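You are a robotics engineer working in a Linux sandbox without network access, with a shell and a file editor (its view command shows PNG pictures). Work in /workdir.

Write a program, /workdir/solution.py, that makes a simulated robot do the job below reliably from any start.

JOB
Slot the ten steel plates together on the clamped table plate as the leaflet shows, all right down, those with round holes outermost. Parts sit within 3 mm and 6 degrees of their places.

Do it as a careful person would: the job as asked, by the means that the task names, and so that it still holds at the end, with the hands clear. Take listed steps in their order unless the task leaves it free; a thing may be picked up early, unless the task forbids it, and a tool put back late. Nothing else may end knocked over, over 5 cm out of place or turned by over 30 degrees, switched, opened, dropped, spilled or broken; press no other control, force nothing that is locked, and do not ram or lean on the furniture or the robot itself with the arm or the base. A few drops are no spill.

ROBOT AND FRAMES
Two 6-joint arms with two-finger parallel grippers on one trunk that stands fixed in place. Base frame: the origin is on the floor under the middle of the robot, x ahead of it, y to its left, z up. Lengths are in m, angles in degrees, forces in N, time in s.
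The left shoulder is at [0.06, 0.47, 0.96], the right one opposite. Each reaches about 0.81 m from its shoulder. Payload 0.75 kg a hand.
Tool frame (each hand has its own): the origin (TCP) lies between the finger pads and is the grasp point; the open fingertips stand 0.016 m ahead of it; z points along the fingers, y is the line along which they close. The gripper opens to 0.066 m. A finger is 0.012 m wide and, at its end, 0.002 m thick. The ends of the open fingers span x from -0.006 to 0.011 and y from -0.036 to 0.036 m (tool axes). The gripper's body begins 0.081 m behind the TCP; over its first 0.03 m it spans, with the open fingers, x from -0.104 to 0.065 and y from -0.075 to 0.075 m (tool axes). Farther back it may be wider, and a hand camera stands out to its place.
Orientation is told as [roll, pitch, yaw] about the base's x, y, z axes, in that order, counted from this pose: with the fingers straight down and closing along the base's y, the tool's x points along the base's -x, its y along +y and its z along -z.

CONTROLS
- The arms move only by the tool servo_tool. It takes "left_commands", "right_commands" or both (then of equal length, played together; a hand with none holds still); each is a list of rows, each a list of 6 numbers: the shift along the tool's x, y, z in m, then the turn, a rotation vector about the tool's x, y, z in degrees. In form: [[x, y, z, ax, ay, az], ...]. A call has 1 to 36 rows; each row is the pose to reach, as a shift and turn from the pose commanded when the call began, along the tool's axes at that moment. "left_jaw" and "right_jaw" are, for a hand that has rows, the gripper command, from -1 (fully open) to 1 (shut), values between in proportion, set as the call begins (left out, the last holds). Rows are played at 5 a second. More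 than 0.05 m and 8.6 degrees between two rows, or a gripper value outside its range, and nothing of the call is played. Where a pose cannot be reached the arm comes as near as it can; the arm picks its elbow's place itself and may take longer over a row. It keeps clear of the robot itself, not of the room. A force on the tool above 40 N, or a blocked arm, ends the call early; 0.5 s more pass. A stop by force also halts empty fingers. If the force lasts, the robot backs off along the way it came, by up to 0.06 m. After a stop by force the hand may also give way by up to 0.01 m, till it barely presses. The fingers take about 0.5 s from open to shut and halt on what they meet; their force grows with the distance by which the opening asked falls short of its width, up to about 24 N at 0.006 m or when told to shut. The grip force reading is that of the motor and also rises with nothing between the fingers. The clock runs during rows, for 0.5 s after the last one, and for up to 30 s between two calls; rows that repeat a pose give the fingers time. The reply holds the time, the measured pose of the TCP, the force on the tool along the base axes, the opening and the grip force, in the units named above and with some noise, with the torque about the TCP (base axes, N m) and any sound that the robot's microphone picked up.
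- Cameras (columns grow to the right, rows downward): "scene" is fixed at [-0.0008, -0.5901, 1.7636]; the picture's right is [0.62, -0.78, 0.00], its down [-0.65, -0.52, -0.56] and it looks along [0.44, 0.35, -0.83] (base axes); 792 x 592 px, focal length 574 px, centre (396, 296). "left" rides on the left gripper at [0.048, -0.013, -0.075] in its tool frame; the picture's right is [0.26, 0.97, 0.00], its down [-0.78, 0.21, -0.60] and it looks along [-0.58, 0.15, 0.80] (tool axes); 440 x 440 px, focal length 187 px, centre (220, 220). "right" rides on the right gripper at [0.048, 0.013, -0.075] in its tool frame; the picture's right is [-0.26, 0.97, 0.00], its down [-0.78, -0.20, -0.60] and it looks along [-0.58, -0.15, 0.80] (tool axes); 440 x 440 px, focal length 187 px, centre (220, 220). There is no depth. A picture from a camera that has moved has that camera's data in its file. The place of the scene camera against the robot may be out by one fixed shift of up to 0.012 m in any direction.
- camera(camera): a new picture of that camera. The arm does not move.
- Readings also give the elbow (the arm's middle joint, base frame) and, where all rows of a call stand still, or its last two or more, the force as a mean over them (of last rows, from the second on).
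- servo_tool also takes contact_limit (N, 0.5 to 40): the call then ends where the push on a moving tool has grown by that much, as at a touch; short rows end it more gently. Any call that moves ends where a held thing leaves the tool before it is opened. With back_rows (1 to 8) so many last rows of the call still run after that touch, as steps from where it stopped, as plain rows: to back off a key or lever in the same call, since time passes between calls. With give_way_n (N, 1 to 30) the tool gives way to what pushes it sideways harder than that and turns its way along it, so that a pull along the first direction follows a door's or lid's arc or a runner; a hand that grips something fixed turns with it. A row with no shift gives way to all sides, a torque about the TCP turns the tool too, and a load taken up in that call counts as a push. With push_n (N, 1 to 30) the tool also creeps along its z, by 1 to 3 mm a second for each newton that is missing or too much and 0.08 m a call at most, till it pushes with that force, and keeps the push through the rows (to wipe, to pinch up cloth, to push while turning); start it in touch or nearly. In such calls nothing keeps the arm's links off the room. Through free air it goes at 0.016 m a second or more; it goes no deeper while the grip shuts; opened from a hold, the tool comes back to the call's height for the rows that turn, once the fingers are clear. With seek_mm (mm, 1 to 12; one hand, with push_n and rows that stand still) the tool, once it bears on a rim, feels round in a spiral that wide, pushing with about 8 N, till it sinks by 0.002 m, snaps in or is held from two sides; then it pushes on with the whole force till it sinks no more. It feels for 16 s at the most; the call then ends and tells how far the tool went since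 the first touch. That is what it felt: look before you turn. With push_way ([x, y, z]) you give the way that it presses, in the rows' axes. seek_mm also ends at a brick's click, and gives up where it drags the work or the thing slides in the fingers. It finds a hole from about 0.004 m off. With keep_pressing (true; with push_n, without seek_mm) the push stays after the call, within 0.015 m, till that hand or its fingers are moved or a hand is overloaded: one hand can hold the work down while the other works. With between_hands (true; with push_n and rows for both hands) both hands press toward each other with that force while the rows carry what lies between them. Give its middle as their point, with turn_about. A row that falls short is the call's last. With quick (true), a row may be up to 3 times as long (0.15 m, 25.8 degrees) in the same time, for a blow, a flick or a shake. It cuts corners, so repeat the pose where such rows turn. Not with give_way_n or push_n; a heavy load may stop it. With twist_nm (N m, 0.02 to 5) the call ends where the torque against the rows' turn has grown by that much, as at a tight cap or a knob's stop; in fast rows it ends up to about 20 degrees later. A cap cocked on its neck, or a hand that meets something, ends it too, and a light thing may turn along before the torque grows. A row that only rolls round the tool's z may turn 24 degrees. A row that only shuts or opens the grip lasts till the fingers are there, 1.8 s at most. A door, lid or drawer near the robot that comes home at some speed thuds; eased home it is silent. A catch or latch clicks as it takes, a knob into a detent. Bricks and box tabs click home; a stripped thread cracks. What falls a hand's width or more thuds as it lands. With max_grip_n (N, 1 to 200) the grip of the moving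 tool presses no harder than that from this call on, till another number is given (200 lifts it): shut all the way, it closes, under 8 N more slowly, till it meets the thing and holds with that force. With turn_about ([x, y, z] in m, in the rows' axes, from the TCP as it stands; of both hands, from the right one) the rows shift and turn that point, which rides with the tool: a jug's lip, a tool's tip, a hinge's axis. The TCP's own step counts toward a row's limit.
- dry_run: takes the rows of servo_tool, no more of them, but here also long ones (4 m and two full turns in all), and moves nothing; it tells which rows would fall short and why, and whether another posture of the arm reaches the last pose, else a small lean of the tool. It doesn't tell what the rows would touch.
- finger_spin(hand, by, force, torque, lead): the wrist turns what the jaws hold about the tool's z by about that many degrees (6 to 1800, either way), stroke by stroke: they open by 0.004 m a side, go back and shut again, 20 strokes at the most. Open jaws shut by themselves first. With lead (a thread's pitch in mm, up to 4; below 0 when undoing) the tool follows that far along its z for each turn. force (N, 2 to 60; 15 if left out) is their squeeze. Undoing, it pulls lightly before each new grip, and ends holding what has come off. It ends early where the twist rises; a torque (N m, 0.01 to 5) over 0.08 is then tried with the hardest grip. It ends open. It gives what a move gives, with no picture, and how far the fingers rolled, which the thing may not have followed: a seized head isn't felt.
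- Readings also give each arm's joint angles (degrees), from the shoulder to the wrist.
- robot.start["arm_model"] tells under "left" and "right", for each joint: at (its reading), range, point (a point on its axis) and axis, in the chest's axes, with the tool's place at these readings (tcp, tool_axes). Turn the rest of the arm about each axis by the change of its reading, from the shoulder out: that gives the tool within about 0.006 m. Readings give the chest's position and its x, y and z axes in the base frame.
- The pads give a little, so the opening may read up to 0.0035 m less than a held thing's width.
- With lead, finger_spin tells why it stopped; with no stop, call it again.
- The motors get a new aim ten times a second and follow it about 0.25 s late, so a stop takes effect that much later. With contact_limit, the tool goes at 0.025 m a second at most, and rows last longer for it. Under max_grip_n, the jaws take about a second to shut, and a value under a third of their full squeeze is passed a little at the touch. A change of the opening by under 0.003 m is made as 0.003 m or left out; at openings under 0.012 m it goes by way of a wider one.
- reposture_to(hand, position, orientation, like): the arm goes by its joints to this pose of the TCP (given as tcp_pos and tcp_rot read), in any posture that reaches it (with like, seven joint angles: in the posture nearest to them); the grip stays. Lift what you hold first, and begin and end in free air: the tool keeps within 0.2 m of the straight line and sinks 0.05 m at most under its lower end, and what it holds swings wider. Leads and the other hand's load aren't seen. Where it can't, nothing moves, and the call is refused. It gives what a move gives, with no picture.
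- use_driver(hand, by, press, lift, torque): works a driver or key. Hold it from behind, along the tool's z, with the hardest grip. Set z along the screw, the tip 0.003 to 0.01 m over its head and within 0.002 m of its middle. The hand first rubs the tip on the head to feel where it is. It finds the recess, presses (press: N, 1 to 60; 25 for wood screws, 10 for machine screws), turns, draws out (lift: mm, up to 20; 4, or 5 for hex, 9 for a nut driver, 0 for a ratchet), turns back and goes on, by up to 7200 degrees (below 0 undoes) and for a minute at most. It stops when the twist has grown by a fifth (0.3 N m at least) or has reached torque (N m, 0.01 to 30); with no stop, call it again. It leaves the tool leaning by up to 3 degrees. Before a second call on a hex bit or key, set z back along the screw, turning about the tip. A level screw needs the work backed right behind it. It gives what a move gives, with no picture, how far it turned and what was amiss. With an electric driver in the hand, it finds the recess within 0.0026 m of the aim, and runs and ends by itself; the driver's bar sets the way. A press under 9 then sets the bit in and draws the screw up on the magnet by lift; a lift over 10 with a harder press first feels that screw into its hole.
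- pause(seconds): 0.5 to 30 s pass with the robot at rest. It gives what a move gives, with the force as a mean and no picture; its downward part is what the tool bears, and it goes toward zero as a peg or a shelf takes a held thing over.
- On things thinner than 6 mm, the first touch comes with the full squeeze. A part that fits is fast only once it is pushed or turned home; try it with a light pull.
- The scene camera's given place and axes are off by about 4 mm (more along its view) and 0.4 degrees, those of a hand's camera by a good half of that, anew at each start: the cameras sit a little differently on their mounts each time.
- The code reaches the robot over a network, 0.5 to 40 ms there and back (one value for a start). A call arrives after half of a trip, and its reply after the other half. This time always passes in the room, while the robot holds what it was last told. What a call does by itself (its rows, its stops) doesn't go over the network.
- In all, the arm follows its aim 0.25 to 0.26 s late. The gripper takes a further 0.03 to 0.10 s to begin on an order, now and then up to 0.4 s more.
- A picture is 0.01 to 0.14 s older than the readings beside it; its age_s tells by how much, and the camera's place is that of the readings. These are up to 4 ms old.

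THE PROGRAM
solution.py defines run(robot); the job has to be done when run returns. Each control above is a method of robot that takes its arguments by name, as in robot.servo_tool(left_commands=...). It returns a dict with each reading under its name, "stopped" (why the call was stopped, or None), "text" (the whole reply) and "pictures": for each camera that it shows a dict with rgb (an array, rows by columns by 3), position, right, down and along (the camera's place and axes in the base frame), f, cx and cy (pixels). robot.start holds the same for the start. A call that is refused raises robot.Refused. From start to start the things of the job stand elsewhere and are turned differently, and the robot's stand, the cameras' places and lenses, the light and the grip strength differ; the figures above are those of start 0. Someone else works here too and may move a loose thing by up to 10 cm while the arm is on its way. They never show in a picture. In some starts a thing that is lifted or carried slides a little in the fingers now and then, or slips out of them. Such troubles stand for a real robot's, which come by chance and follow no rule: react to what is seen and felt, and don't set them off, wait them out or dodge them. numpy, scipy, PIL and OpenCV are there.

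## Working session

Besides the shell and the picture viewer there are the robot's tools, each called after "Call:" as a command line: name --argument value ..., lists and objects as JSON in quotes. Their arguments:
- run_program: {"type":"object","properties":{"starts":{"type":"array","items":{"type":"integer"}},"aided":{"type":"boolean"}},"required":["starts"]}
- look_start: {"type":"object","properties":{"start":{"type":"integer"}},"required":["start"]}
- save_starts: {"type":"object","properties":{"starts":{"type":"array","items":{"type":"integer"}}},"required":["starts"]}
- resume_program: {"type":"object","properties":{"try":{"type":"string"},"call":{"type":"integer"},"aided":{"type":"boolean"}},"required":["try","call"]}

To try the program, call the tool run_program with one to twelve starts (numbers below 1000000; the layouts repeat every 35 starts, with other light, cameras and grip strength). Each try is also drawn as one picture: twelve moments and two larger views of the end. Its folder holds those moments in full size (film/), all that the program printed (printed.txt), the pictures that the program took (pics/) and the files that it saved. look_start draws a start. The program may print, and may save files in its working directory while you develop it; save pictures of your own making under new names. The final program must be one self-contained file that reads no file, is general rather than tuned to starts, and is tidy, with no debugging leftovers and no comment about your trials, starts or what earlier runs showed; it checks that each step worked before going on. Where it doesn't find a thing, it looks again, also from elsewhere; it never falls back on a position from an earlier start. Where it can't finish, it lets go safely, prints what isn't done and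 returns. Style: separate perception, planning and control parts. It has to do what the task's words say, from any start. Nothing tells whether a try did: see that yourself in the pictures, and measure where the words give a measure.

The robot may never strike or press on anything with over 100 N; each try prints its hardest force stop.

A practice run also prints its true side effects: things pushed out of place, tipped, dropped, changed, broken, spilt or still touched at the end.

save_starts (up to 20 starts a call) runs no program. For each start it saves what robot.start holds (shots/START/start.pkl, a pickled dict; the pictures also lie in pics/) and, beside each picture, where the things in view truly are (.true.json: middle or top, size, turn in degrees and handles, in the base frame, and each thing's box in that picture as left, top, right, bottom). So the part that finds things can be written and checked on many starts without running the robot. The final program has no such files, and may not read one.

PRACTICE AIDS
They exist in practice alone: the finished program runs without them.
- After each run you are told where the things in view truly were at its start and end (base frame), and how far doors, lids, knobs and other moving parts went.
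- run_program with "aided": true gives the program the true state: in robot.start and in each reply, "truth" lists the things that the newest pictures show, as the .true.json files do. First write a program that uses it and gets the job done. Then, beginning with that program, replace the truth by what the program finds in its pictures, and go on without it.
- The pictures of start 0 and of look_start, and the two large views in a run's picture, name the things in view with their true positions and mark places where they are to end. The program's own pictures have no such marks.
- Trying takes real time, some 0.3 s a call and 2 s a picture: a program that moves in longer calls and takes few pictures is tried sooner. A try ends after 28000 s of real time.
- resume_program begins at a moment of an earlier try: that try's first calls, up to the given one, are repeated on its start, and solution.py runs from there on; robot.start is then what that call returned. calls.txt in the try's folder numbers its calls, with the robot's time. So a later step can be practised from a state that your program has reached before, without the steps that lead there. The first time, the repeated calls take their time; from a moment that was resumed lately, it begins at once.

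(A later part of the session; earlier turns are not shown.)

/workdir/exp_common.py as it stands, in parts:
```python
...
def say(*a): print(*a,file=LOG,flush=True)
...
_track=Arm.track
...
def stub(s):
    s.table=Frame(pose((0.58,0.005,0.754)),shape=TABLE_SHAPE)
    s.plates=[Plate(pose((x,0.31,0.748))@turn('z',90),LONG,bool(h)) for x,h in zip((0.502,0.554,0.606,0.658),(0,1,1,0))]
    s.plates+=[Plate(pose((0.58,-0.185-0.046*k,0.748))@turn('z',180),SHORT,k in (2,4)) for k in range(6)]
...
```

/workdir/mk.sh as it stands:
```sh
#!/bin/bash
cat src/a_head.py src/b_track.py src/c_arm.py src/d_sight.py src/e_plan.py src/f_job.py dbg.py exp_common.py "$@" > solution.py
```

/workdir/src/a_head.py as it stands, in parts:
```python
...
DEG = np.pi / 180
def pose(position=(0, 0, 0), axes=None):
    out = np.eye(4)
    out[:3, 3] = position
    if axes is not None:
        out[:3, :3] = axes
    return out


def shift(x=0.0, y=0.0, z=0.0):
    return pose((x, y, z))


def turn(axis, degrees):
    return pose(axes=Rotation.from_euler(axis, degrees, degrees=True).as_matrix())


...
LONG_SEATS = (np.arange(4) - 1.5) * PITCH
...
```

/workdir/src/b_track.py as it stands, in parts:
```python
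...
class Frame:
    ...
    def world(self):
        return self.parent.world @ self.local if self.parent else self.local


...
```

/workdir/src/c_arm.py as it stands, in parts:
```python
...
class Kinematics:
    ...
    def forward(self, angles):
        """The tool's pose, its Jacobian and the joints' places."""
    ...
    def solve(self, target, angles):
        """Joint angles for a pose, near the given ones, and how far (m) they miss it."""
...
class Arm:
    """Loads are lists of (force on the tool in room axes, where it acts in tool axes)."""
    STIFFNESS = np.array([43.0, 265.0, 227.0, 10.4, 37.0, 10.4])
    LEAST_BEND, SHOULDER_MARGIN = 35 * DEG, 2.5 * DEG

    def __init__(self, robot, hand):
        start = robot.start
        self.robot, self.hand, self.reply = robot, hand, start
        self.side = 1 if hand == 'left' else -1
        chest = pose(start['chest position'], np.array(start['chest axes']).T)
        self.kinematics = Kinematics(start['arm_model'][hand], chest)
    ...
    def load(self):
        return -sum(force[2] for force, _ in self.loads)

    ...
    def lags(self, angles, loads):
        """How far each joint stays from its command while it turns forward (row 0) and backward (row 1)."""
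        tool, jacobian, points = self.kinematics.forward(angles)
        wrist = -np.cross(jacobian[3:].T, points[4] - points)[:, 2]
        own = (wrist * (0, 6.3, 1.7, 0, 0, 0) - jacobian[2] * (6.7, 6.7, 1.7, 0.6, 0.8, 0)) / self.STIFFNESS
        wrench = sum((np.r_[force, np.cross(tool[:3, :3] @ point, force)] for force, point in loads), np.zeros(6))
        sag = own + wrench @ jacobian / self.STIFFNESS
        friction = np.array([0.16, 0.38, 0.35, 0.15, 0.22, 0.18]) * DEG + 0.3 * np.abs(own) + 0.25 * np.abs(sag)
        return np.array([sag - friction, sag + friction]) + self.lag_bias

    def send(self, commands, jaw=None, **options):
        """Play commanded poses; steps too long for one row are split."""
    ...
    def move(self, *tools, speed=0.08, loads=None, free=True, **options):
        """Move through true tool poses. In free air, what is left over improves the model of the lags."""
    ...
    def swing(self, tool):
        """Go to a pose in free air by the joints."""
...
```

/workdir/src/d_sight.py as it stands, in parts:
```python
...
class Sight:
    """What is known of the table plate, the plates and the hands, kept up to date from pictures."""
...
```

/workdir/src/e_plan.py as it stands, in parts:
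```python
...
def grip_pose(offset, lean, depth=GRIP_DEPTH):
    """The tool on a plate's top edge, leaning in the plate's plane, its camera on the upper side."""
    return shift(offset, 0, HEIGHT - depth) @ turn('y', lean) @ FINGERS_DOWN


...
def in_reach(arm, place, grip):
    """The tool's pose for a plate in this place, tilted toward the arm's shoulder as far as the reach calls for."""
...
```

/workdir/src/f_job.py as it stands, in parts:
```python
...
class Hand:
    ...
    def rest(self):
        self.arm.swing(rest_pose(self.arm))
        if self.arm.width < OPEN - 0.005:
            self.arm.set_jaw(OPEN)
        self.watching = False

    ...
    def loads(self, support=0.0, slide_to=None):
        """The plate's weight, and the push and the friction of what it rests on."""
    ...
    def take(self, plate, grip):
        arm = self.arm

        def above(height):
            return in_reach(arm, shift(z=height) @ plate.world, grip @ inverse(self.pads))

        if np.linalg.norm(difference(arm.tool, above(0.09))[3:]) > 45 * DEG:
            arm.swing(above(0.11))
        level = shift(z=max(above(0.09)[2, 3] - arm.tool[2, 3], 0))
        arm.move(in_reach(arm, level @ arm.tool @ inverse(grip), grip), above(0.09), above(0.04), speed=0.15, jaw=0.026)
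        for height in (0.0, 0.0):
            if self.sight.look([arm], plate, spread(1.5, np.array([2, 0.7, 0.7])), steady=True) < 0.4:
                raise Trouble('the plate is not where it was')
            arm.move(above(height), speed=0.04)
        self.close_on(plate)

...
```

Call:
run_program --starts '[2]' --aided true

```text
start 2: the program crashed; ended at 45 s after 31 calls; force stops 1, the hardest at 40 N; side effects: slot long is still touched; picture: runs/009_start2/film.png
truly, at the start (base frame, m): long holed plate middle [0.606, 0.31, 0.77], turned -90.0 degrees; long plain rib middle [0.502, 0.31, 0.77], turned -90.0 degrees; long plain rib middle [0.658, 0.31, 0.77], turned -90.0 degrees; long holed plate middle [0.554, 0.31, 0.77], turned -90.0 degrees; short holed plate middle [0.58, -0.277, 0.773], turned 0.0 degrees; short plain rib middle [0.58, -0.185, 0.773], turned 0.0 degrees; short plain rib middle [0.58, -0.231, 0.773], turned 0.0 degrees; short plain rib middle [0.58, -0.323, 0.773], turned 0.0 degrees; short plain rib middle [0.58, -0.415, 0.773], turned 0.0 degrees; short holed plate middle [0.58, -0.369, 0.773], turned 0.0 degrees
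truly, at the end (base frame, m): long holed plate middle [0.606, 0.31, 0.77], turned -90.0 degrees; long plain rib middle [0.6, 0.005, 0.781], turned -90.0 degrees; long plain rib middle [0.658, 0.31, 0.77], turned -90.0 degrees; long holed plate middle [0.554, 0.31, 0.77], turned -90.0 degrees; short holed plate middle [0.58, -0.277, 0.773], turned 0.0 degrees; short plain rib middle [0.58, -0.185, 0.773], turned 0.0 degrees; short plain rib middle [0.58, -0.231, 0.773], turned 0.0 degrees; short plain rib middle [0.58, -0.323, 0.773], turned 0.0 degrees; short plain rib middle [0.58, -0.415, 0.773], turned 0.0 degrees; short holed plate middle [0.58, -0.369, 0.773], turned 0.0 degrees; table top leaflet middle [0.823, -0.084, 0.873], turned -92.0 degrees
Traceback (most recent call last):
  File "solution.py", line 1168, in run
    else: HL.lower_into_slots(seat)
          ~~~~~~~~~~~~~~~~~~~^^^^^^
  File "solution.py", line 1144, in g
    def g(*a,**k): say('>',name); return f(*a,**k)
                                         ~^^^^^^^^
  File "solution.py", line 1031, in lower_into_slots
    self.align(perched(seat, tilt, -0.001, 0.007), (0.001, 0.001, 0.003))
    ~~~~~~~~~~^^^^^^^^^^^^^^^^^^^^^^^^^^^^^^^^^^^^^^^^^^^^^^^^^^^^^^^^^^^
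  File "solution.py", line 1144, in g
    def g(*a,**k): say('>',name); return f(*a,**k)
                                         ~^^^^^^^^
  File "solution.py", line 966, in align
    self.bring(place, speed=0.03)
    ~~~~~~~~~~^^^^^^^^^^^^^^^^^^^
  File "solution.py", line 950, in bring
    self.arm.move(*[place @ inverse(self.plate.local) for place in places], **options)
    ~~~~~~~~~~~~~^^^^^^^^^^^^^^^^^^^^^^^^^^^^^^^^^^^^^^^^^^^^^^^^^^^^^^^^^^^^^^^^^^^^^
  File "solution.py", line 1134, in move
    _move(a,*T,**kw); say('   go',a.hand[0],fmt(wdiff(T[-1],a.tool)),'q',np.degrees(a.angles).round(0),'F',a.reply[a.hand+'_wrist_force'],'w',a.width)
    ~~~~~^^^^^^^^^^^
  File "solution.py", line 702, in move
    way = self.track(path, self.loads if loads is None else loads, **options)
  File "solution.py", line 1138, in track
    q0=a.angles; way=_track(a,path,loads,**kw); q=a.angles
                     ~~~~~~^^^^^^^^^^^^^^^^^^^
  File "solution.py", line 680, in track
    self.send(commands + commands[-1:] * 2, **options)
    ~~~~~~~~~^^^^^^^^^^^^^^^^^^^^^^^^^^^^^^^^^^^^^^^^^
  File "solution.py", line 661, in send
    raise Trouble('the %s arm was stopped: %s' % (self.hand, self.reply['stopped']))
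<run_path>.Trouble: the left arm was stopped: stopped in row 3 (left hand): the force on the tool passed its limit at 40 N (the readings are from after the stop); the commanded pose is now the measured one
```

```bash
cd /workdir && cut -c1-200 runs/009_start2/log.txt | tail -32; cat > an5.py <<'EOF'
import pickle,sys,numpy as np
np.set_printoptions(suppress=True,linewidth=220,precision=2)
D=pickle.load(open(sys.argv[1],'rb'))
for d in D[int(sys.argv[2]):int(sys.argv[3])]:
    g=np.degrees
    print(d['hand'][0],'q',g(d['q']).round(0),'want',g(d['goal']-d['q0']).round(1),'err',g(d['q']-d['goal']).round(2),'lag',g(d['q']-d['cmd']).round(2),'F',d['F'],'L%.0f'%-sum(f[2] for f,_ in d['loads']))
EOF
python3 an5.py runs/009_start2/data.pkl 0 99
```

```text
   go l [-1.9  0.1 -2.5 -0.   0.4 -0.1] q [ 5. 38. 92. 38. 59. 72.] F [-10.6, 1.1, 2.6] w 0.0261
#1  l surprise [-0.1  0.   0.1  0.  -0.   0.1] sup 0.70
      plate moved [ 0.   6.1 -0.   7.1 -0.  -0. ] sup [0.81] off [305.  112.9  -5.7  11.5  -0.1  -0.1] tabs [[116.1, -11.2], [116.0, -11.1]] t 1.4
   go l [-1.   0.6 -0.5  0.2  0.1 -0.1] q [ 5. 41. 86. 35. 67. 78.] F [-11.1, 0.6, 1.5] w 0.0261
> close_on
> carry
   go l [-0.6 -2.6  1.1 -1.   0.6  0.4] q [ 5. 38. 85. 35. 70. 81.] F [-1.5, 1.4, -9.6] w 0.0038
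   go l [-0.1 -1.8  1.8 -1.1  0.3  0.1] q [ 36.  58.  37.  21.  53. 111.] F [-19.9, 14.7, -5.4] w 0.0038
> watch
#2  l surprise [ 0.5 -0.   1.5 -0.9  0.5 -0.3] sup 0.65 r surprise [ 1.8 -9.   1.2  1.9  1.7 -1.5] sup 0.68
      plate moved [ 3.8 -1.7 -2.4  0.1 -3.8 -0.1] sup [0.62 0.6 ] off [  0.3  -2.1  87.1 -19.2  -1.8   0.7] tabs [[-3.1, 79.3], [-1.4, 82.2]] t 2.6
   TRUTH long plain rib [0.6, 0.004, 0.862] -89.0 19 [0.831, 0.892] mine [599.91   4.6  861.82] tilt 19.3
> lower_into_slots
> align
   go l [ 2.  -4.1  4.6 -2.1  0.3  0.9] q [ 34.  64.  39.  29.  46. 104.] F [-15.0, 9.7, -2.1] w 0.0038
#3  l surprise [ 0.5  0.   0.2 -0.1  0.1  0.1] sup 0.68 r surprise [ 0.3  0.5 -0.5  0.1 -0.1  0.1] sup 0.69
      plate moved [-0.   0.2 -0.1  0.2 -0.2  0. ] sup [0.67 0.67] off [ -5.5  -3.6  18.7 -16.5   1.8   1.3] tabs [[-4.3, 14.1], [-2.4, 10.6]] t 2.6
   go l [-3.4 -2.6 -2.8 -0.3  0.9 -0.2] q [ 35.  64.  40.  28.  47. 104.] F [8.2, -6.7, -9.2] w 0.0038
   go l [-0.5  0.2 -5.1 -0.1  0.4  0.2] q [ 34.  64.  40.  28.  46. 104.] F [23.7, -16.7, -10.3] w 0.0038
   go l [-0.3 -1.  -3.6 -0.2  0.2  0.4] q [ 35.  64.  40.  28.  46. 104.] F [2.5, -1.5, -12.0] w 0.0038
   go l [ 0.6 -1.3 -1.  -0.1  0.   0.1] q [ 35.  64.  39.  28.  47. 104.] F [10.6, -7.3, -12.0] w 0.0038
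   go l [-1.9 -1.9 -3.5 -1.1  1.1  0.2] q [ 34.  64.  40.  30.  47. 103.] F [28.4, -18.8, -12.3] w 0.0038
> press
   go l [-1.  -1.  -0.8  0.9 -0.3 -0.2] q [ 35.  65.  39.  27.  47. 104.] F [-11.8, 8.5, 5.9] w 0.0038
> press
   go l [-2.4  0.5  1.5  0.4  0.1 -0.5] q [ 35.  63.  42.  29.  46. 103.] F [23.2, -13.6, -7.2] w 0.0038
#4  l surprise [ 0.6 -0.1  0.5 -0.2  0.2 -0. ] sup 0.65 r surprise [-0.1  0.1 -0.1  0.  -0.   0. ] sup 0.70
      plate moved [-0.5 -1.2  0.  -1.4  0.5  0.4] sup [0.76 0.78] off [ -0.1   2.4   5.3 -18.1   0.4  -0.2] tabs [[2.7, -0.7], [2.1, -1.3]] t 2.5
> align
   go l [ 0.1 -0.1 -0.8 -0.3  0.2  0.2] q [ 34.  65.  36.  27.  50. 106.] F [-21.1, 13.6, -2.0] w 0.0038
#5  l surprise [-0.2 -0.2 -0.3 -0.   0.  -0. ] sup 0.68 r surprise [-0.   0.1 -0.  -0.  -0.  -0. ] sup 0.69
      plate moved [ 0.1  1.  -0.   1.2  0.  -0.3] sup [0.71 0.74] off [ -0.4   0.   12.  -15.5   0.3  -0.1] tabs [[0.4, 5.9], [0.3, 5.4]] t 2.8
l q [ 5. 31. 97. 39. 57. 71.] want [-0.2  6.7  2.8  3.9 -8.8 -7.1] err [ 0.1  -0.1   0.25  0.2  -0.14  0.06] lag [ 0.26  0.09 -0.01 -0.38  0.06  0.24] F [3.6, -0.2, 2.7] L0
l q [ 5. 38. 92. 38. 59. 72.] want [ 0.4  7.  -4.6 -1.8  2.1  1.2] err [-0.01  0.24  0.17  0.03  0.06 -0.09] lag [-0.17  0.39  0.82  0.06 -0.25 -0.27] F [-10.6, 1.1, 2.6] L0
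l q [ 5. 41. 86. 35. 67. 78.] want [-0.2  3.2 -6.3 -2.6  8.1  6.2] err [ 0.02 -0.06  0.18 -0.22 -0.05 -0.02] lag [ 0.23  0.22  0.91 -0.18 -0.36 -0.24] F [-11.1, 0.6, 1.5] L0
l q [ 5. 38. 85. 35. 70. 81.] want [ 0.  -3.4 -0.3 -0.8  3.1  2.3] err [-0.09  0.16 -0.01  1.06  0.44  0.01] lag [ 0.09  3.07  1.1  -0.76 -0.39 -0.2 ] F [-1.5, 1.4, -9.6] L4
l q [ 36.  58.  37.  21.  53. 111.] want [ 31.1  19.5 -48.6 -15.9 -16.7  30.9] err [-0.13 -0.16  0.3   1.29 -0.51 -0.34] lag [-0.29  0.78  1.83  0.17 -0.13 -0.63] F [-19.9, 14.7, -5.4] L4
l q [ 34.  64.  39.  29.  46. 104.] want [-1.1  6.3  2.   6.7 -5.8 -6.7] err [-0.13  0.04 -0.19  2.13 -0.86 -0.14] lag [ 0.09  0.9   1.47 -0.4   0.22  0.07] F [-15.0, 9.7, -2.1] L4
l q [ 35.  64.  40.  28.  47. 104.] want [ 0.1 -0.4  1.  -1.7  0.3 -0.5] err [ 0.16  0.4  -0.27  0.72  0.47  0.09] lag [-0.07  4.34 -0.05 -0.36  0.52  0.23] F [8.2, -6.7, -9.2] L4
l q [ 34.  64.  40.  28.  46. 104.] want [-0.2 -0.4  0.3 -0.7 -0.5 -0.1] err [-0.05  0.4   0.18  0.46 -0.35 -0.16] lag [ 0.11  4.54  0.27 -0.37  0.48  0.03] F [23.7, -16.7, -10.3] L4
l q [ 35.  64.  40.  28.  46. 104.] want [ 0.  -0.4 -0.2 -0.5  0.4  0.2] err [ 0.09  0.35  0.04  0.17 -0.48  0.3 ] lag [-0.06  4.69  1.61 -0.43 -0.2  -0.1 ] F [2.5, -1.5, -12.0] L4
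l q [ 35.  64.  39.  28.  47. 104.] want [-0.1 -0.3 -0.  -0.2  0.5 -0.3] err [ 0.06  0.46 -0.7  -0.04  0.1   0.28] lag [ 0.19  4.98  0.89 -0.56  0.14  0.39] F [10.6, -7.3, -12.0] L4
l q [ 34.  64.  40.  30.  47. 103.] want [-0.1 -0.5  0.7  0.  -0.1 -0.3] err [-0.11  0.41  0.12  1.83 -0.12 -0.44] lag [ 0.05  5.16  0.29 -0.46  0.53 -0.19] F [28.4, -18.8, -12.3] L4
l q [ 35.  65.  39.  27.  47. 104.] want [ 0.1  0.3 -0.1 -1.5 -0.6 -0.1] err [ 0.24  0.3  -0.79 -1.05  0.6   0.61] lag [ 0.14  0.6  -0.12 -0.05  0.23  0.55] F [-11.8, 8.5, 5.9] L-1
l q [ 35.  63.  42.  29.  46. 103.] want [-0.2 -0.7  2.   1.8 -1.3 -1.3] err [ 0.08 -0.51  0.56 -0.21  0.4  -0.17] lag [-0.47  3.38  0.32 -0.38 -0.44 -0.33] F [23.2, -13.6, -7.2] L-1
l q [ 34.  65.  36.  27.  50. 106.] want [-0.2  1.6 -5.2 -1.7  4.2  2.9] err [-0.05  0.24 -0.29  0.17  0.07  0.22] lag [ 0.05  1.12  1.04 -0.41  0.15 -0.03] F [-21.1, 13.6, -2.0] L4
```

```bash
cd /workdir && sed -i 's/spread(1.5, np.array(\[2, 0.7, 0.7\])), steady=True/spread(1.0, 0.5), steady=True/' src/f_job.py && sed -i 's/STIFFNESS = np.array(\[43.0, 265.0, 227.0, 10.4, 37.0, 10.4\])/STIFFNESS = np.array([43.0, 265.0, 227.0, 30.0, 37.0, 10.4])/; s/(6.7, 6.7, 1.7, 0.6, 0.8, 0)/(6.7, 6.7, 1.7, 1.7, 0.8, 0)/' src/c_arm.py && cat > exp7.py <<'EOF'
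def run(robot):
    L,R=Arm(robot,'left'),Arm(robot,'right'); S=Sight(robot,[L,R]); stub(S)
    HL,HR=Hand(L,S),Hand(R,S); HL.helper,HR.helper=HR,HL
    rng=np.random.default_rng(1); out=[]
    def rec(a,tag,**kw):
        q=a.angles; out.append(dict(tag=tag,hand=a.hand,q=q,cmd=a.kinematics.solve(a.command,q)[0],loads=a.loads,F=a.reply[a.hand+'_wrist_force'],M=a.reply[a.hand+'_moment'],stopped=a.reply['stopped'],**kw)); pickle.dump(out,open('cal.pkl','wb'))
    def wiggle(a,T,n,tag,band=False):
        try: a.move(T,speed=0.15)
        except Trouble as e: say(e)
        c=a.angles; 
        for i in range(n):
            q0=a.angles; g=c+rng.uniform(-1,1,6)*np.array([1.5,1.5,2.5,4,4,4])*DEG
            try: _track(a,[q0+(g-q0)*(k+1)/4 for k in range(4)],a.loads)
            except Trouble as e: say(e)
            rec(a,tag,q0=q0,goal=g)
        if band:
            q0=a.angles; mid=q0-a.lags(q0,a.loads).mean(0)
            for ds,de in ((0,0),(0.7,0),(-0.7,0),(0,0),(0,0.3),(0,-0.3),(0,0)):
                a.send([a.kinematics.forward(mid+np.array([0,ds,de,0,0,0])*DEG)[0]]*3); rec(a,tag+'band',q0=q0,goal=q0)
    seats=[S.table.world@shift(x)@turn('z',90) for x in LONG_SEATS]
    HL.rest(); HR.rest(); p=S.plates[0]; g=grip_pose(0.02,32); home=p.world
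    L.swing(shift(z=0.12)@home@g)
    poses=[shift(z=0.12)@home@g,shift(z=0.09)@seats[0]@g,in_reach(L,shift(z=0.07)@seats[2]@turn('x',-22),g)]
    for k,T in enumerate(poses): wiggle(L,T,14,'free%d'%k,k==2)
    HL.take(p,g); L.move(shift(z=0.03)@L.tool,loads=HL.loads()[:1],speed=0.04,free=False); L.move(shift(z=0.08)@L.tool)
    for k,T in enumerate(poses): wiggle(L,T,14,'load%d'%k,k==2)
    gs=grip_pose(0.046,36)
    T=pose((0.58,-0.23,0.86))@turn('z',180)@gs; R.swing(T); wiggle(R,T,14,'right0')
EOF
./mk.sh exp7.py
```

```text
(no output)
```

Call:
run_program --starts '[2,5,6]'

```text
start 2: the program ran to its end; ended at 221 s after 131 calls; force stops 2, the hardest at 40 N; side effects: slot long is still touched; picture: runs/010_start2/film.png
truly, at the start (base frame, m): long holed plate middle [0.606, 0.31, 0.77], turned -90.0 degrees; long plain rib middle [0.502, 0.31, 0.77], turned -90.0 degrees; long plain rib middle [0.658, 0.31, 0.77], turned -90.0 degrees; long holed plate middle [0.554, 0.31, 0.77], turned -90.0 degrees; short holed plate middle [0.58, -0.277, 0.773], turned 0.0 degrees; short plain rib middle [0.58, -0.185, 0.773], turned 0.0 degrees; short plain rib middle [0.58, -0.231, 0.773], turned 0.0 degrees; short plain rib middle [0.58, -0.323, 0.773], turned 0.0 degrees; short plain rib middle [0.58, -0.415, 0.773], turned 0.0 degrees; short holed plate middle [0.58, -0.369, 0.773], turned 0.0 degrees
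truly, at the end (base frame, m): long holed plate middle [0.606, 0.31, 0.77], turned -90.0 degrees; long plain rib middle [0.618, -0.004, 0.855], turned -89.0 degrees; long plain rib middle [0.658, 0.31, 0.77], turned -90.0 degrees; long holed plate middle [0.554, 0.31, 0.77], turned -90.0 degrees; short holed plate middle [0.58, -0.277, 0.773], turned 0.0 degrees; short plain rib middle [0.58, -0.185, 0.773], turned 0.0 degrees; short plain rib middle [0.58, -0.231, 0.773], turned 0.0 degrees; short plain rib middle [0.58, -0.323, 0.773], turned 0.0 degrees; short plain rib middle [0.58, -0.415, 0.773], turned 0.0 degrees; short holed plate middle [0.58, -0.369, 0.773], turned 0.0 degrees; table top leaflet middle [0.823, -0.084, 0.873], turned -92.0 degrees; green tray middle [0.6, -0.625, 0.757], turned -90.0 degrees

start 5: the program ran to its end; ended at 223 s after 131 calls; force stops 0; side effects: slot long is still touched; picture: runs/010_start5/film.png
truly, at the start (base frame, m): long holed plate middle [0.606, 0.31, 0.77], turned -90.0 degrees; long plain rib middle [0.502, 0.31, 0.77], turned -90.0 degrees; long plain rib middle [0.658, 0.31, 0.77], turned -90.0 degrees; long holed plate middle [0.554, 0.31, 0.77], turned -90.0 degrees; short holed plate middle [0.58, -0.277, 0.773], turned 0.0 degrees; short plain rib middle [0.58, -0.185, 0.773], turned 0.0 degrees; short plain rib middle [0.58, -0.231, 0.773], turned 0.0 degrees; short plain rib middle [0.58, -0.323, 0.773], turned 0.0 degrees; short plain rib middle [0.58, -0.415, 0.773], turned 0.0 degrees; short holed plate middle [0.58, -0.369, 0.773], turned 0.0 degrees; green tray middle [0.6, -0.625, 0.757], turned -90.0 degrees
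truly, at the end (base frame, m): long holed plate middle [0.606, 0.31, 0.77], turned -90.0 degrees; long plain rib middle [0.612, 0.005, 0.836], turned -89.0 degrees; long plain rib middle [0.658, 0.31, 0.77], turned -90.0 degrees; long holed plate middle [0.554, 0.31, 0.77], turned -90.0 degrees; short holed plate middle [0.58, -0.277, 0.773], turned 0.0 degrees; short plain rib middle [0.58, -0.185, 0.773], turned 0.0 degrees; short plain rib middle [0.58, -0.231, 0.773], turned 0.0 degrees; short plain rib middle [0.58, -0.323, 0.773], turned 0.0 degrees; short plain rib middle [0.58, -0.415, 0.773], turned 0.0 degrees; short holed plate middle [0.58, -0.369, 0.773], turned 0.0 degrees; table top leaflet middle [0.806, 0.036, 0.873], turned -98.0 degrees; green tray middle [0.6, -0.625, 0.757], turned -90.0 degrees

start 6: the program ran to its end; ended at 223 s after 131 calls; force stops 2, the hardest at 40 N; side effects: slot long is still touched; picture: runs/010_start6/film.png
truly, at the start (base frame, m): long holed plate middle [0.606, 0.31, 0.77], turned -90.0 degrees; long plain rib middle [0.502, 0.31, 0.77], turned -90.0 degrees; long plain rib middle [0.658, 0.31, 0.77], turned -90.0 degrees; long holed plate middle [0.554, 0.31, 0.77], turned -90.0 degrees; short holed plate middle [0.58, -0.277, 0.773], turned 0.0 degrees; short plain rib middle [0.58, -0.185, 0.773], turned 0.0 degrees; short plain rib middle [0.58, -0.231, 0.773], turned 0.0 degrees; short plain rib middle [0.58, -0.323, 0.773], turned 0.0 degrees; short plain rib middle [0.58, -0.415, 0.773], turned 0.0 degrees; short holed plate middle [0.58, -0.369, 0.773], turned 0.0 degrees; green tray middle [0.6, -0.625, 0.757], turned -90.0 degrees
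truly, at the end (base frame, m): long holed plate middle [0.606, 0.31, 0.77], turned -90.0 degrees; long plain rib middle [0.62, 0.005, 0.835], turned -84.0 degrees; long plain rib middle [0.658, 0.31, 0.77], turned -90.0 degrees; long holed plate middle [0.554, 0.31, 0.77], turned -90.0 degrees; short holed plate middle [0.58, -0.277, 0.773], turned 0.0 degrees; short plain rib middle [0.58, -0.185, 0.773], turned 0.0 degrees; short plain rib middle [0.58, -0.231, 0.773], turned 0.0 degrees; short plain rib middle [0.58, -0.323, 0.773], turned 0.0 degrees; short plain rib middle [0.58, -0.415, 0.773], turned 0.0 degrees; short holed plate middle [0.58, -0.369, 0.773], turned 0.0 degrees; table top leaflet middle [0.826, 0.096, 0.873], turned -85.0 degrees; green tray middle [0.6, -0.625, 0.757], turned -90.0 degrees
```

```bash
cd /workdir && cat > an6.py <<'EOF'
import pickle,sys,numpy as np
np.set_printoptions(suppress=True,linewidth=220,precision=2)
g=np.degrees
D=pickle.load(open('runs/010_start2/cal.pkl','rb'))
for d in D:
    if d['tag'] in('free2','load2','free2band','load2band'):
        print(d['tag'][:9].ljust(9),'q',g(d['q'][1:3]).round(0),'mv',g(d['q']-d['q0']).round(1),'lag',g(d['q']-d['cmd']).round(2),'F',d['F'],'STOP' if d['stopped'] else '')
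EOF
python3 an6.py; grep -h stopped runs/010_start*/log.txt | cut -c1-100
```

```text
free2     q [56. 48.] mv [-0.8  1.2  2.3 -1.2  0.4 -1. ] lag [ 0.2   0.13  0.79 -0.1  -0.66  0.16] F [1.8, -1.4, 1.7] 
free2     q [55. 43.] mv [ 0.5 -1.5 -4.9  1.1  3.6 -0.7] lag [-0.19  2.83  0.81 -0.31  0.27  0.24] F [-3.5, 2.0, -5.2] 
free2     q [55. 45.] mv [ 1.1 -0.   2.   3.7 -8.2  0.1] lag [-0.19  0.28  0.67  0.06  0.04 -0.22] F [0.3, 0.1, 3.1] 
free2     q [54. 48.] mv [ 0.7 -0.8  3.1 -2.3  6.3  2.3] lag [-0.28  2.69  0.54  0.31 -0.28 -0.53] F [12.2, -8.6, -3.4] 
free2     q [56. 44.] mv [-2.   1.9 -4.8 -1.4 -3.4 -1.3] lag [-0.03  0.43  1.07  0.22  0.13 -0.15] F [-8.7, 6.0, 0.7] 
free2     q [54. 46.] mv [-0.6 -1.6  2.6 -0.6  3.5  1.4] lag [ 0.11  3.14 -0.24  0.05 -0.02 -0.2 ] F [15.8, -11.7, -2.5] 
free2     q [56. 47.] mv [ 2.3  1.9  0.3 -1.   0.3 -2.6] lag [-0.13  0.82 -0.1  -0.12  0.31  0.44] F [-1.2, 2.1, 2.1] 
free2     q [57. 46.] mv [-2.3  0.4 -0.6  3.8 -2.8  3.1] lag [ 0.27  0.56  0.77 -0.37 -0.12  0.21] F [-3.1, 2.4, 1.9] 
free2     q [54. 47.] mv [-0.3 -2.5  1.1 -1.6 -2.4  2.5] lag [ 0.14  3.13  0.01 -0.14  0.47  0.02] F [13.3, -9.1, -1.7] 
free2     q [55. 44.] mv [ 0.4  1.  -2.7  1.5  0.9 -6.9] lag [-0.18  0.44  1.14 -0.01  0.1   0.12] F [-11.2, 8.3, 0.6] 
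free2     q [54. 45.] mv [-0.4 -1.2  0.4 -1.4  1.   6.6] lag [ 0.05  2.95  0.17  0.24 -0.31 -0.28] F [18.3, -11.5, -1.9] 
free2     q [56. 47.] mv [ 2.8  2.4  2.   2.4  4.1 -7.8] lag [-0.2   0.77 -0.29 -0.04 -0.08 -0.11] F [4.0, -3.0, 2.1] 
free2     q [55. 44.] mv [-2.6 -2.  -2.5 -1.9 -5.7  2. ] lag [ 0.04  2.86  1.34  0.28  0.02 -0.45] F [0.7, -0.4, -3.9] 
free2     q [54. 48.] mv [ 0.6 -0.7  3.3  0.1  2.7 -1.8] lag [-0.19  2.9   0.24 -0.19 -0.41  0.08] F [16.3, -11.6, -3.3] 
free2band q [54. 48.] mv [-0.   0.  -0.1  0.  -0.  -0.3] lag [-0.03  1.83  0.31 -0.09  0.17 -0.28] F [6.0, -4.4, 0.4] 
free2band q [54. 48.] mv [ 0.   0.  -0.  -0.3 -0.2  0.3] lag [ 0.03  1.12  0.34 -0.41 -0.01  0.3 ] F [5.0, -2.6, 1.1] 
free2band q [54. 48.] mv [ 0.1  0.   0.2 -0.2 -0.3  0.4] lag [ 0.03  2.5   0.56 -0.29 -0.1   0.37] F [7.5, -6.2, -2.9] 
free2band q [54. 48.] mv [ 0.1 -0.   0.3 -0.2 -0.4  0.3] lag [ 0.04  1.78  0.67 -0.35 -0.22  0.27] F [11.4, -6.9, -0.6] 
free2band q [54. 48.] mv [ 0.1  0.   0.2 -0.4 -0.4  0.3] lag [ 0.03  1.82  0.28 -0.48 -0.15  0.33] F [6.7, -4.2, -0.6] 
free2band q [54. 48.] mv [ 0.1  0.   0.3 -0.2 -0.4  0.5] lag [ 0.04  1.8   0.93 -0.34 -0.21  0.47] F [-1.1, 1.0, -2.2] 
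free2band q [54. 48.] mv [ 0.1 -0.   0.5 -0.3 -0.5  0.4] lag [ 0.03  1.76  0.84 -0.39 -0.34  0.42] F [1.9, -2.1, -2.0] 
load2     q [57. 43.] mv [ 0.6 -0.  -0.4  1.8 -2.5  0.4] lag [-0.11  4.39  1.45 -0.62  0.23  0.05] F [6.9, -3.8, -9.1] 
load2     q [56. 44.] mv [-1.4 -0.1  0.9 -4.7  0.2 -1.2] lag [ 0.01  4.47  0.5  -0.21  0.13 -0.14] F [13.8, -9.1, -8.4] 
load2     q [57. 44.] mv [ 0.7  1.   0.3  3.6  4.8 -1.3] lag [-0.17  1.03  0.22 -0.61  0.04  0.35] F [-1.2, 1.2, -1.7] 
load2     q [58. 40.] mv [-1.1  0.1 -3.7 -0.2 -2.1 -1. ] lag [ 0.02  5.56  0.4  -0.09  0.93 -0.11] F [4.3, -3.8, -10.8] 
load2     q [57. 43.] mv [ 2.  -0.1  2.6  3.2  2.   1.4] lag [-0.01  4.91  0.28 -0.56  0.1   0.25] F [21.2, -16.1, -8.3] 
load2     q [58. 41.] mv [-1.8  0.5 -1.6 -1.7 -4.7  0.7] lag [ 0.01  1.18  1.3  -0.24  0.34 -0.18] F [-8.0, 5.5, -2.5] 
load2     q [58. 40.] mv [ 1.1 -0.1 -0.8 -4.4  3.4  0.5] lag [-0.24  4.27  1.23  0.17 -0.04  0.07] F [1.1, 0.0, -10.0] 
load2     q [58. 44.] mv [-0.8 -0.   3.1  5.   1.5  2.2] lag [ 0.    0.95  1.73 -0.   -0.53 -0.62] F [6.2, -6.0, -2.4] 
load2     q [58. 45.] mv [ 1.2 -0.   1.1 -4.2 -2.   0.6] lag [-0.25  4.81  0.13  0.12  0.65 -0.38] F [24.4, -16.7, -8.8] 
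load2     q [58. 45.] mv [ 0.6  0.1  0.9 -1.8 -2.3 -2.7] lag [-0.17  4.34  0.5  -0.22  0.39  0.  ] F [12.4, -8.4, -9.4] 
load2     q [58. 42.] mv [ 0.  -0.1 -3.8 -0.6 -0.1  2.8] lag [-0.12  5.8   1.21 -0.18  0.34 -0.05] F [7.9, -5.7, -13.3] 
load2     q [58. 43.] mv [-2.2 -0.1  1.1  4.  -0.1  0.6] lag [0. 0. 0. 0. 0. 0.] F [6.0, -3.6, -1.6] STOP
load2     q [58. 44.] mv [ 0.2  0.   1.3  1.4  0.9 -2.7] lag [0. 0. 0. 0. 0. 0.] F [-5.2, 4.5, -2.4] STOP
load2     q [58. 42.] mv [ 1.7  0.  -2.5 -5.6 -2.5  2.3] lag [-0.13  5.01  0.34 -0.42  0.35  0.37] F [20.4, -14.3, -13.7] 
load2band q [58. 42.] mv [ 0.  -0.1  0.1  0.1 -1.2  0.2] lag [-0.1   2.58  0.92 -0.19 -0.19  0.1 ] F [11.5, -8.3, -7.2] 
load2band q [58. 41.] mv [ 0.   0.  -0.7 -0.  -0.7  0.3] lag [-0.08  1.96  0.11 -0.29  0.25  0.22] F [-3.2, 1.8, -7.6] 
load2band q [58. 41.] mv [ 0.  -0.  -0.6  0.2 -0.8  0.2] lag [-0.07  3.32  0.21 -0.04  0.12  0.14] F [11.7, -9.2, -9.6] 
load2band q [58. 41.] mv [ 0.  -0.  -0.6  0.2 -0.8  0.2] lag [-0.08  2.64  0.15 -0.05  0.17  0.15] F [7.5, -4.9, -7.4] 
load2band q [58. 41.] mv [ 0.  -0.  -0.3  0.3 -1.2  0.1] lag [-0.09  2.63  0.14  0.03 -0.26 -0.04] F [17.7, -13.3, -8.1] 
load2band q [58. 41.] mv [-0.   0.1 -1.   0.1 -0.6  0.1] lag [-0.14  2.73  0.05 -0.14  0.37  0.02] F [-2.7, 2.7, -9.1] 
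load2band q [58. 41.] mv [-0.   0.  -0.9 -0.  -0.9  0.2] lag [-0.11  2.66 -0.11 -0.25  0.11  0.12] F [18.5, -13.7, -6.4] 
the left arm was stopped: stopped in row 5 (left hand): the force on the tool passed its limit at 40
the left arm was stopped: stopped in row 5 (left hand): the force on the tool passed its limit at 40
the left arm was stopped: stopped in row 6 (left hand): the force on the tool passed its limit at 40
the left arm was stopped: stopped in row 6 (left hand): the force on the tool passed its limit at 40
```

```bash
cd /workdir && cat > an6.py <<'EOF'
import pickle,sys,numpy as np
np.set_printoptions(suppress=True,linewidth=220,precision=2)
g=np.degrees
for s in (2,5,6):
    D=pickle.load(open('runs/010_start%d/cal.pkl'%s,'rb'))
    for tag in ('free0','load0','free1','load1','free2','load2','right0'):
        E=[d for d in D if d['tag']==tag and not d['stopped']]
        mv=np.array([g(d['q']-d['q0']) for d in E]); want=np.array([g(d['goal']-d['q0']) for d in E]); lag=np.array([g(d['q']-d['cmd']) for d in E])
        txt='%d %-6s q2 %2.0f|'%(s,tag,g(E[0]['q'][1]))
        for j in range(6):
            f=lag[mv[:,j]>0.35,j]; b=lag[mv[:,j]<-0.35,j]
            txt+=' %5.2f %5.2f |'%(np.median(f) if len(f) else np.nan,np.median(b) if len(b) else np.nan)
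        st=lag[(want[:,1]<-0.4)&(mv[:,1]>-0.35),1]
        print(txt,'up',np.sort(lag[mv[:,1]<-0.35,1]).round(1),'stuck',np.sort(st).round(1))
EOF
python3 an6.py; sed -n 1,12p runs/010_start2/calls.txt | cut -c1-200
```

```text
2 free0  q2 24| -0.20  0.14 |  0.37  2.19 |  0.03  0.81 | -0.33  0.07 | -0.39  0.22 |  0.02  0.01 | up [2.1 2.1 2.2 2.2 2.2 2.3] stuck []
2 load0  q2 25| -0.18  0.06 |  0.78  2.89 |  0.10  1.10 | -0.77 -0.33 | -0.40  0.27 | -0.24  0.19 | up [2.8 2.8 2.9 3.  3.1] stuck []
2 free1  q2 47| -0.17  0.09 |  0.60  2.81 |  0.19  0.60 | -0.19 -0.07 |  0.05  0.19 |  0.02  0.09 | up [2.5 2.6 2.8 2.9 3.  3.1] stuck []
2 load1  q2 49| -0.17  0.10 |  1.05  3.94 |  0.22  1.03 | -0.59 -0.38 | -0.14  0.46 | -0.22 -0.11 | up [3.7 3.8 3.9 3.9 4.  4.  4.2 4.3] stuck []
2 free2  q2 56| -0.19  0.08 |  0.50  2.90 |  0.21  1.07 | -0.04  0.14 | -0.18  0.04 | -0.24  0.12 | up [2.7 2.8 2.9 2.9 3.  3.1 3.1] stuck []
2 load2  q2 57| -0.17  0.01 |  1.10   nan |  0.50  1.22 | -0.58 -0.21 | -0.00  0.37 | -0.00 -0.05 | up [] stuck [4.8 4.9 5.  5.6 5.8]
2 right0 q2 22| -0.12  0.16 |  0.25  2.35 | -0.01  0.80 | -0.04  0.04 | -0.19  0.21 |  0.11  0.12 | up [2.2 2.2 2.3 2.4 2.6] stuck []
5 free0  q2 25| -0.13  0.13 |  0.30  2.40 |  0.22  0.63 | -0.34  0.06 | -0.43  0.23 |  0.02  0.09 | up [2.1 2.2 2.4 2.4 2.5 2.5] stuck []
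5 load0  q2 23| -0.11  0.14 |  0.70  3.14 |  0.15  0.79 | -0.79 -0.36 | -0.41  0.05 | -0.20  0.20 | up [2.9 3.1 3.1 3.2 3.2 3.3] stuck []
5 free1  q2 48| -0.11  0.10 |  0.42  3.25 | -0.22  0.10 | -0.36 -0.14 | -0.03  0.34 |  0.03  0.07 | up [2.4 3.  3.2 3.3 3.4 3.5] stuck []
5 load1  q2 48| -0.16  0.03 |  1.06  4.04 |  0.30  0.88 | -0.76 -0.23 |  0.02  0.35 | -0.28  0.08 | up [3.8 3.9 4.  4.1 4.2 4.2] stuck [4.2]
5 free2  q2 57| -0.18  0.03 |  0.60  3.24 |  0.00  0.17 | -0.17 -0.19 | -0.12  0.66 | -0.21  0.23 | up [3.  3.2 3.2 3.2 3.4 3.6 3.7] stuck []
5 load2  q2 55| -0.14  0.05 |  0.96  4.75 |  0.32  0.97 | -0.43 -0.25 |  0.35  0.35 | -0.21 -0.01 | up [4.8] stuck [4.6 5.  5.2 5.5 6.  6.6]
5 right0 q2 22| -0.11  0.10 |  0.34  2.56 |  0.14  0.76 |  0.00  0.34 | -0.26  0.19 | -0.25  0.32 | up [2.4 2.4 2.6 2.6 2.6] stuck []
6 free0  q2 24| -0.10  0.14 |  0.29  2.18 | -0.01  0.82 | -0.34 -0.05 | -0.28  0.16 | -0.20  0.13 | up [2.1 2.1 2.2 2.2 2.3 2.5] stuck []
6 load0  q2 25| -0.16  0.07 |  0.66  3.01 |  0.04  0.73 | -0.92 -0.37 | -0.02  0.25 | -0.05  0.06 | up [2.9 3.  3.  3.1 3.1 3.1] stuck []
6 free1  q2 47| -0.15  0.17 |  0.55  2.96 | -0.02  0.33 | -0.43 -0.06 | -0.18  0.28 | -0.06  0.49 | up [2.7 2.9 2.9 3.  3.  3.1] stuck []
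6 load1  q2 49| -0.16  0.09 |  1.07  3.98 | -0.06  0.69 | -0.80 -0.32 | -0.25  0.60 | -0.20  0.16 | up [3.9 3.9 3.9 4.  4.1 4.1 4.1] stuck []
6 free2  q2 57| -0.17  0.09 |  0.50  2.97 |  0.10  0.82 | -0.06  0.04 | -0.10  0.37 | -0.18  0.04 | up [2.8 2.9 3.  3.  3.  3.  3.1] stuck [3.1]
6 load2  q2 57| -0.17  0.02 |  1.28   nan |  0.02  0.85 | -0.38  0.12 |  0.37  0.80 | -0.14  0.18 | up [] stuck [4.6 4.9 5.  5.5 5.8]
6 right0 q2 21| -0.18  0.11 |  0.18  2.30 |  0.04  0.87 |  0.04 -0.03 | -0.38  0.36 |  0.01  0.13 | up [2.2 2.3 2.3 2.3 2.4] stuck []
1 1.4 s reposture_to
2 2.6 s reposture_to
3 4.4 s reposture_to
4 5.5 s servo_tool
5 7.2 s servo_tool
6 9.0 s servo_tool
7 10.7 s servo_tool
8 12.4 s servo_tool
9 14.2 s servo_tool
10 15.9 s servo_tool
11 17.6 s servo_tool
12 19.4 s servo_tool
```

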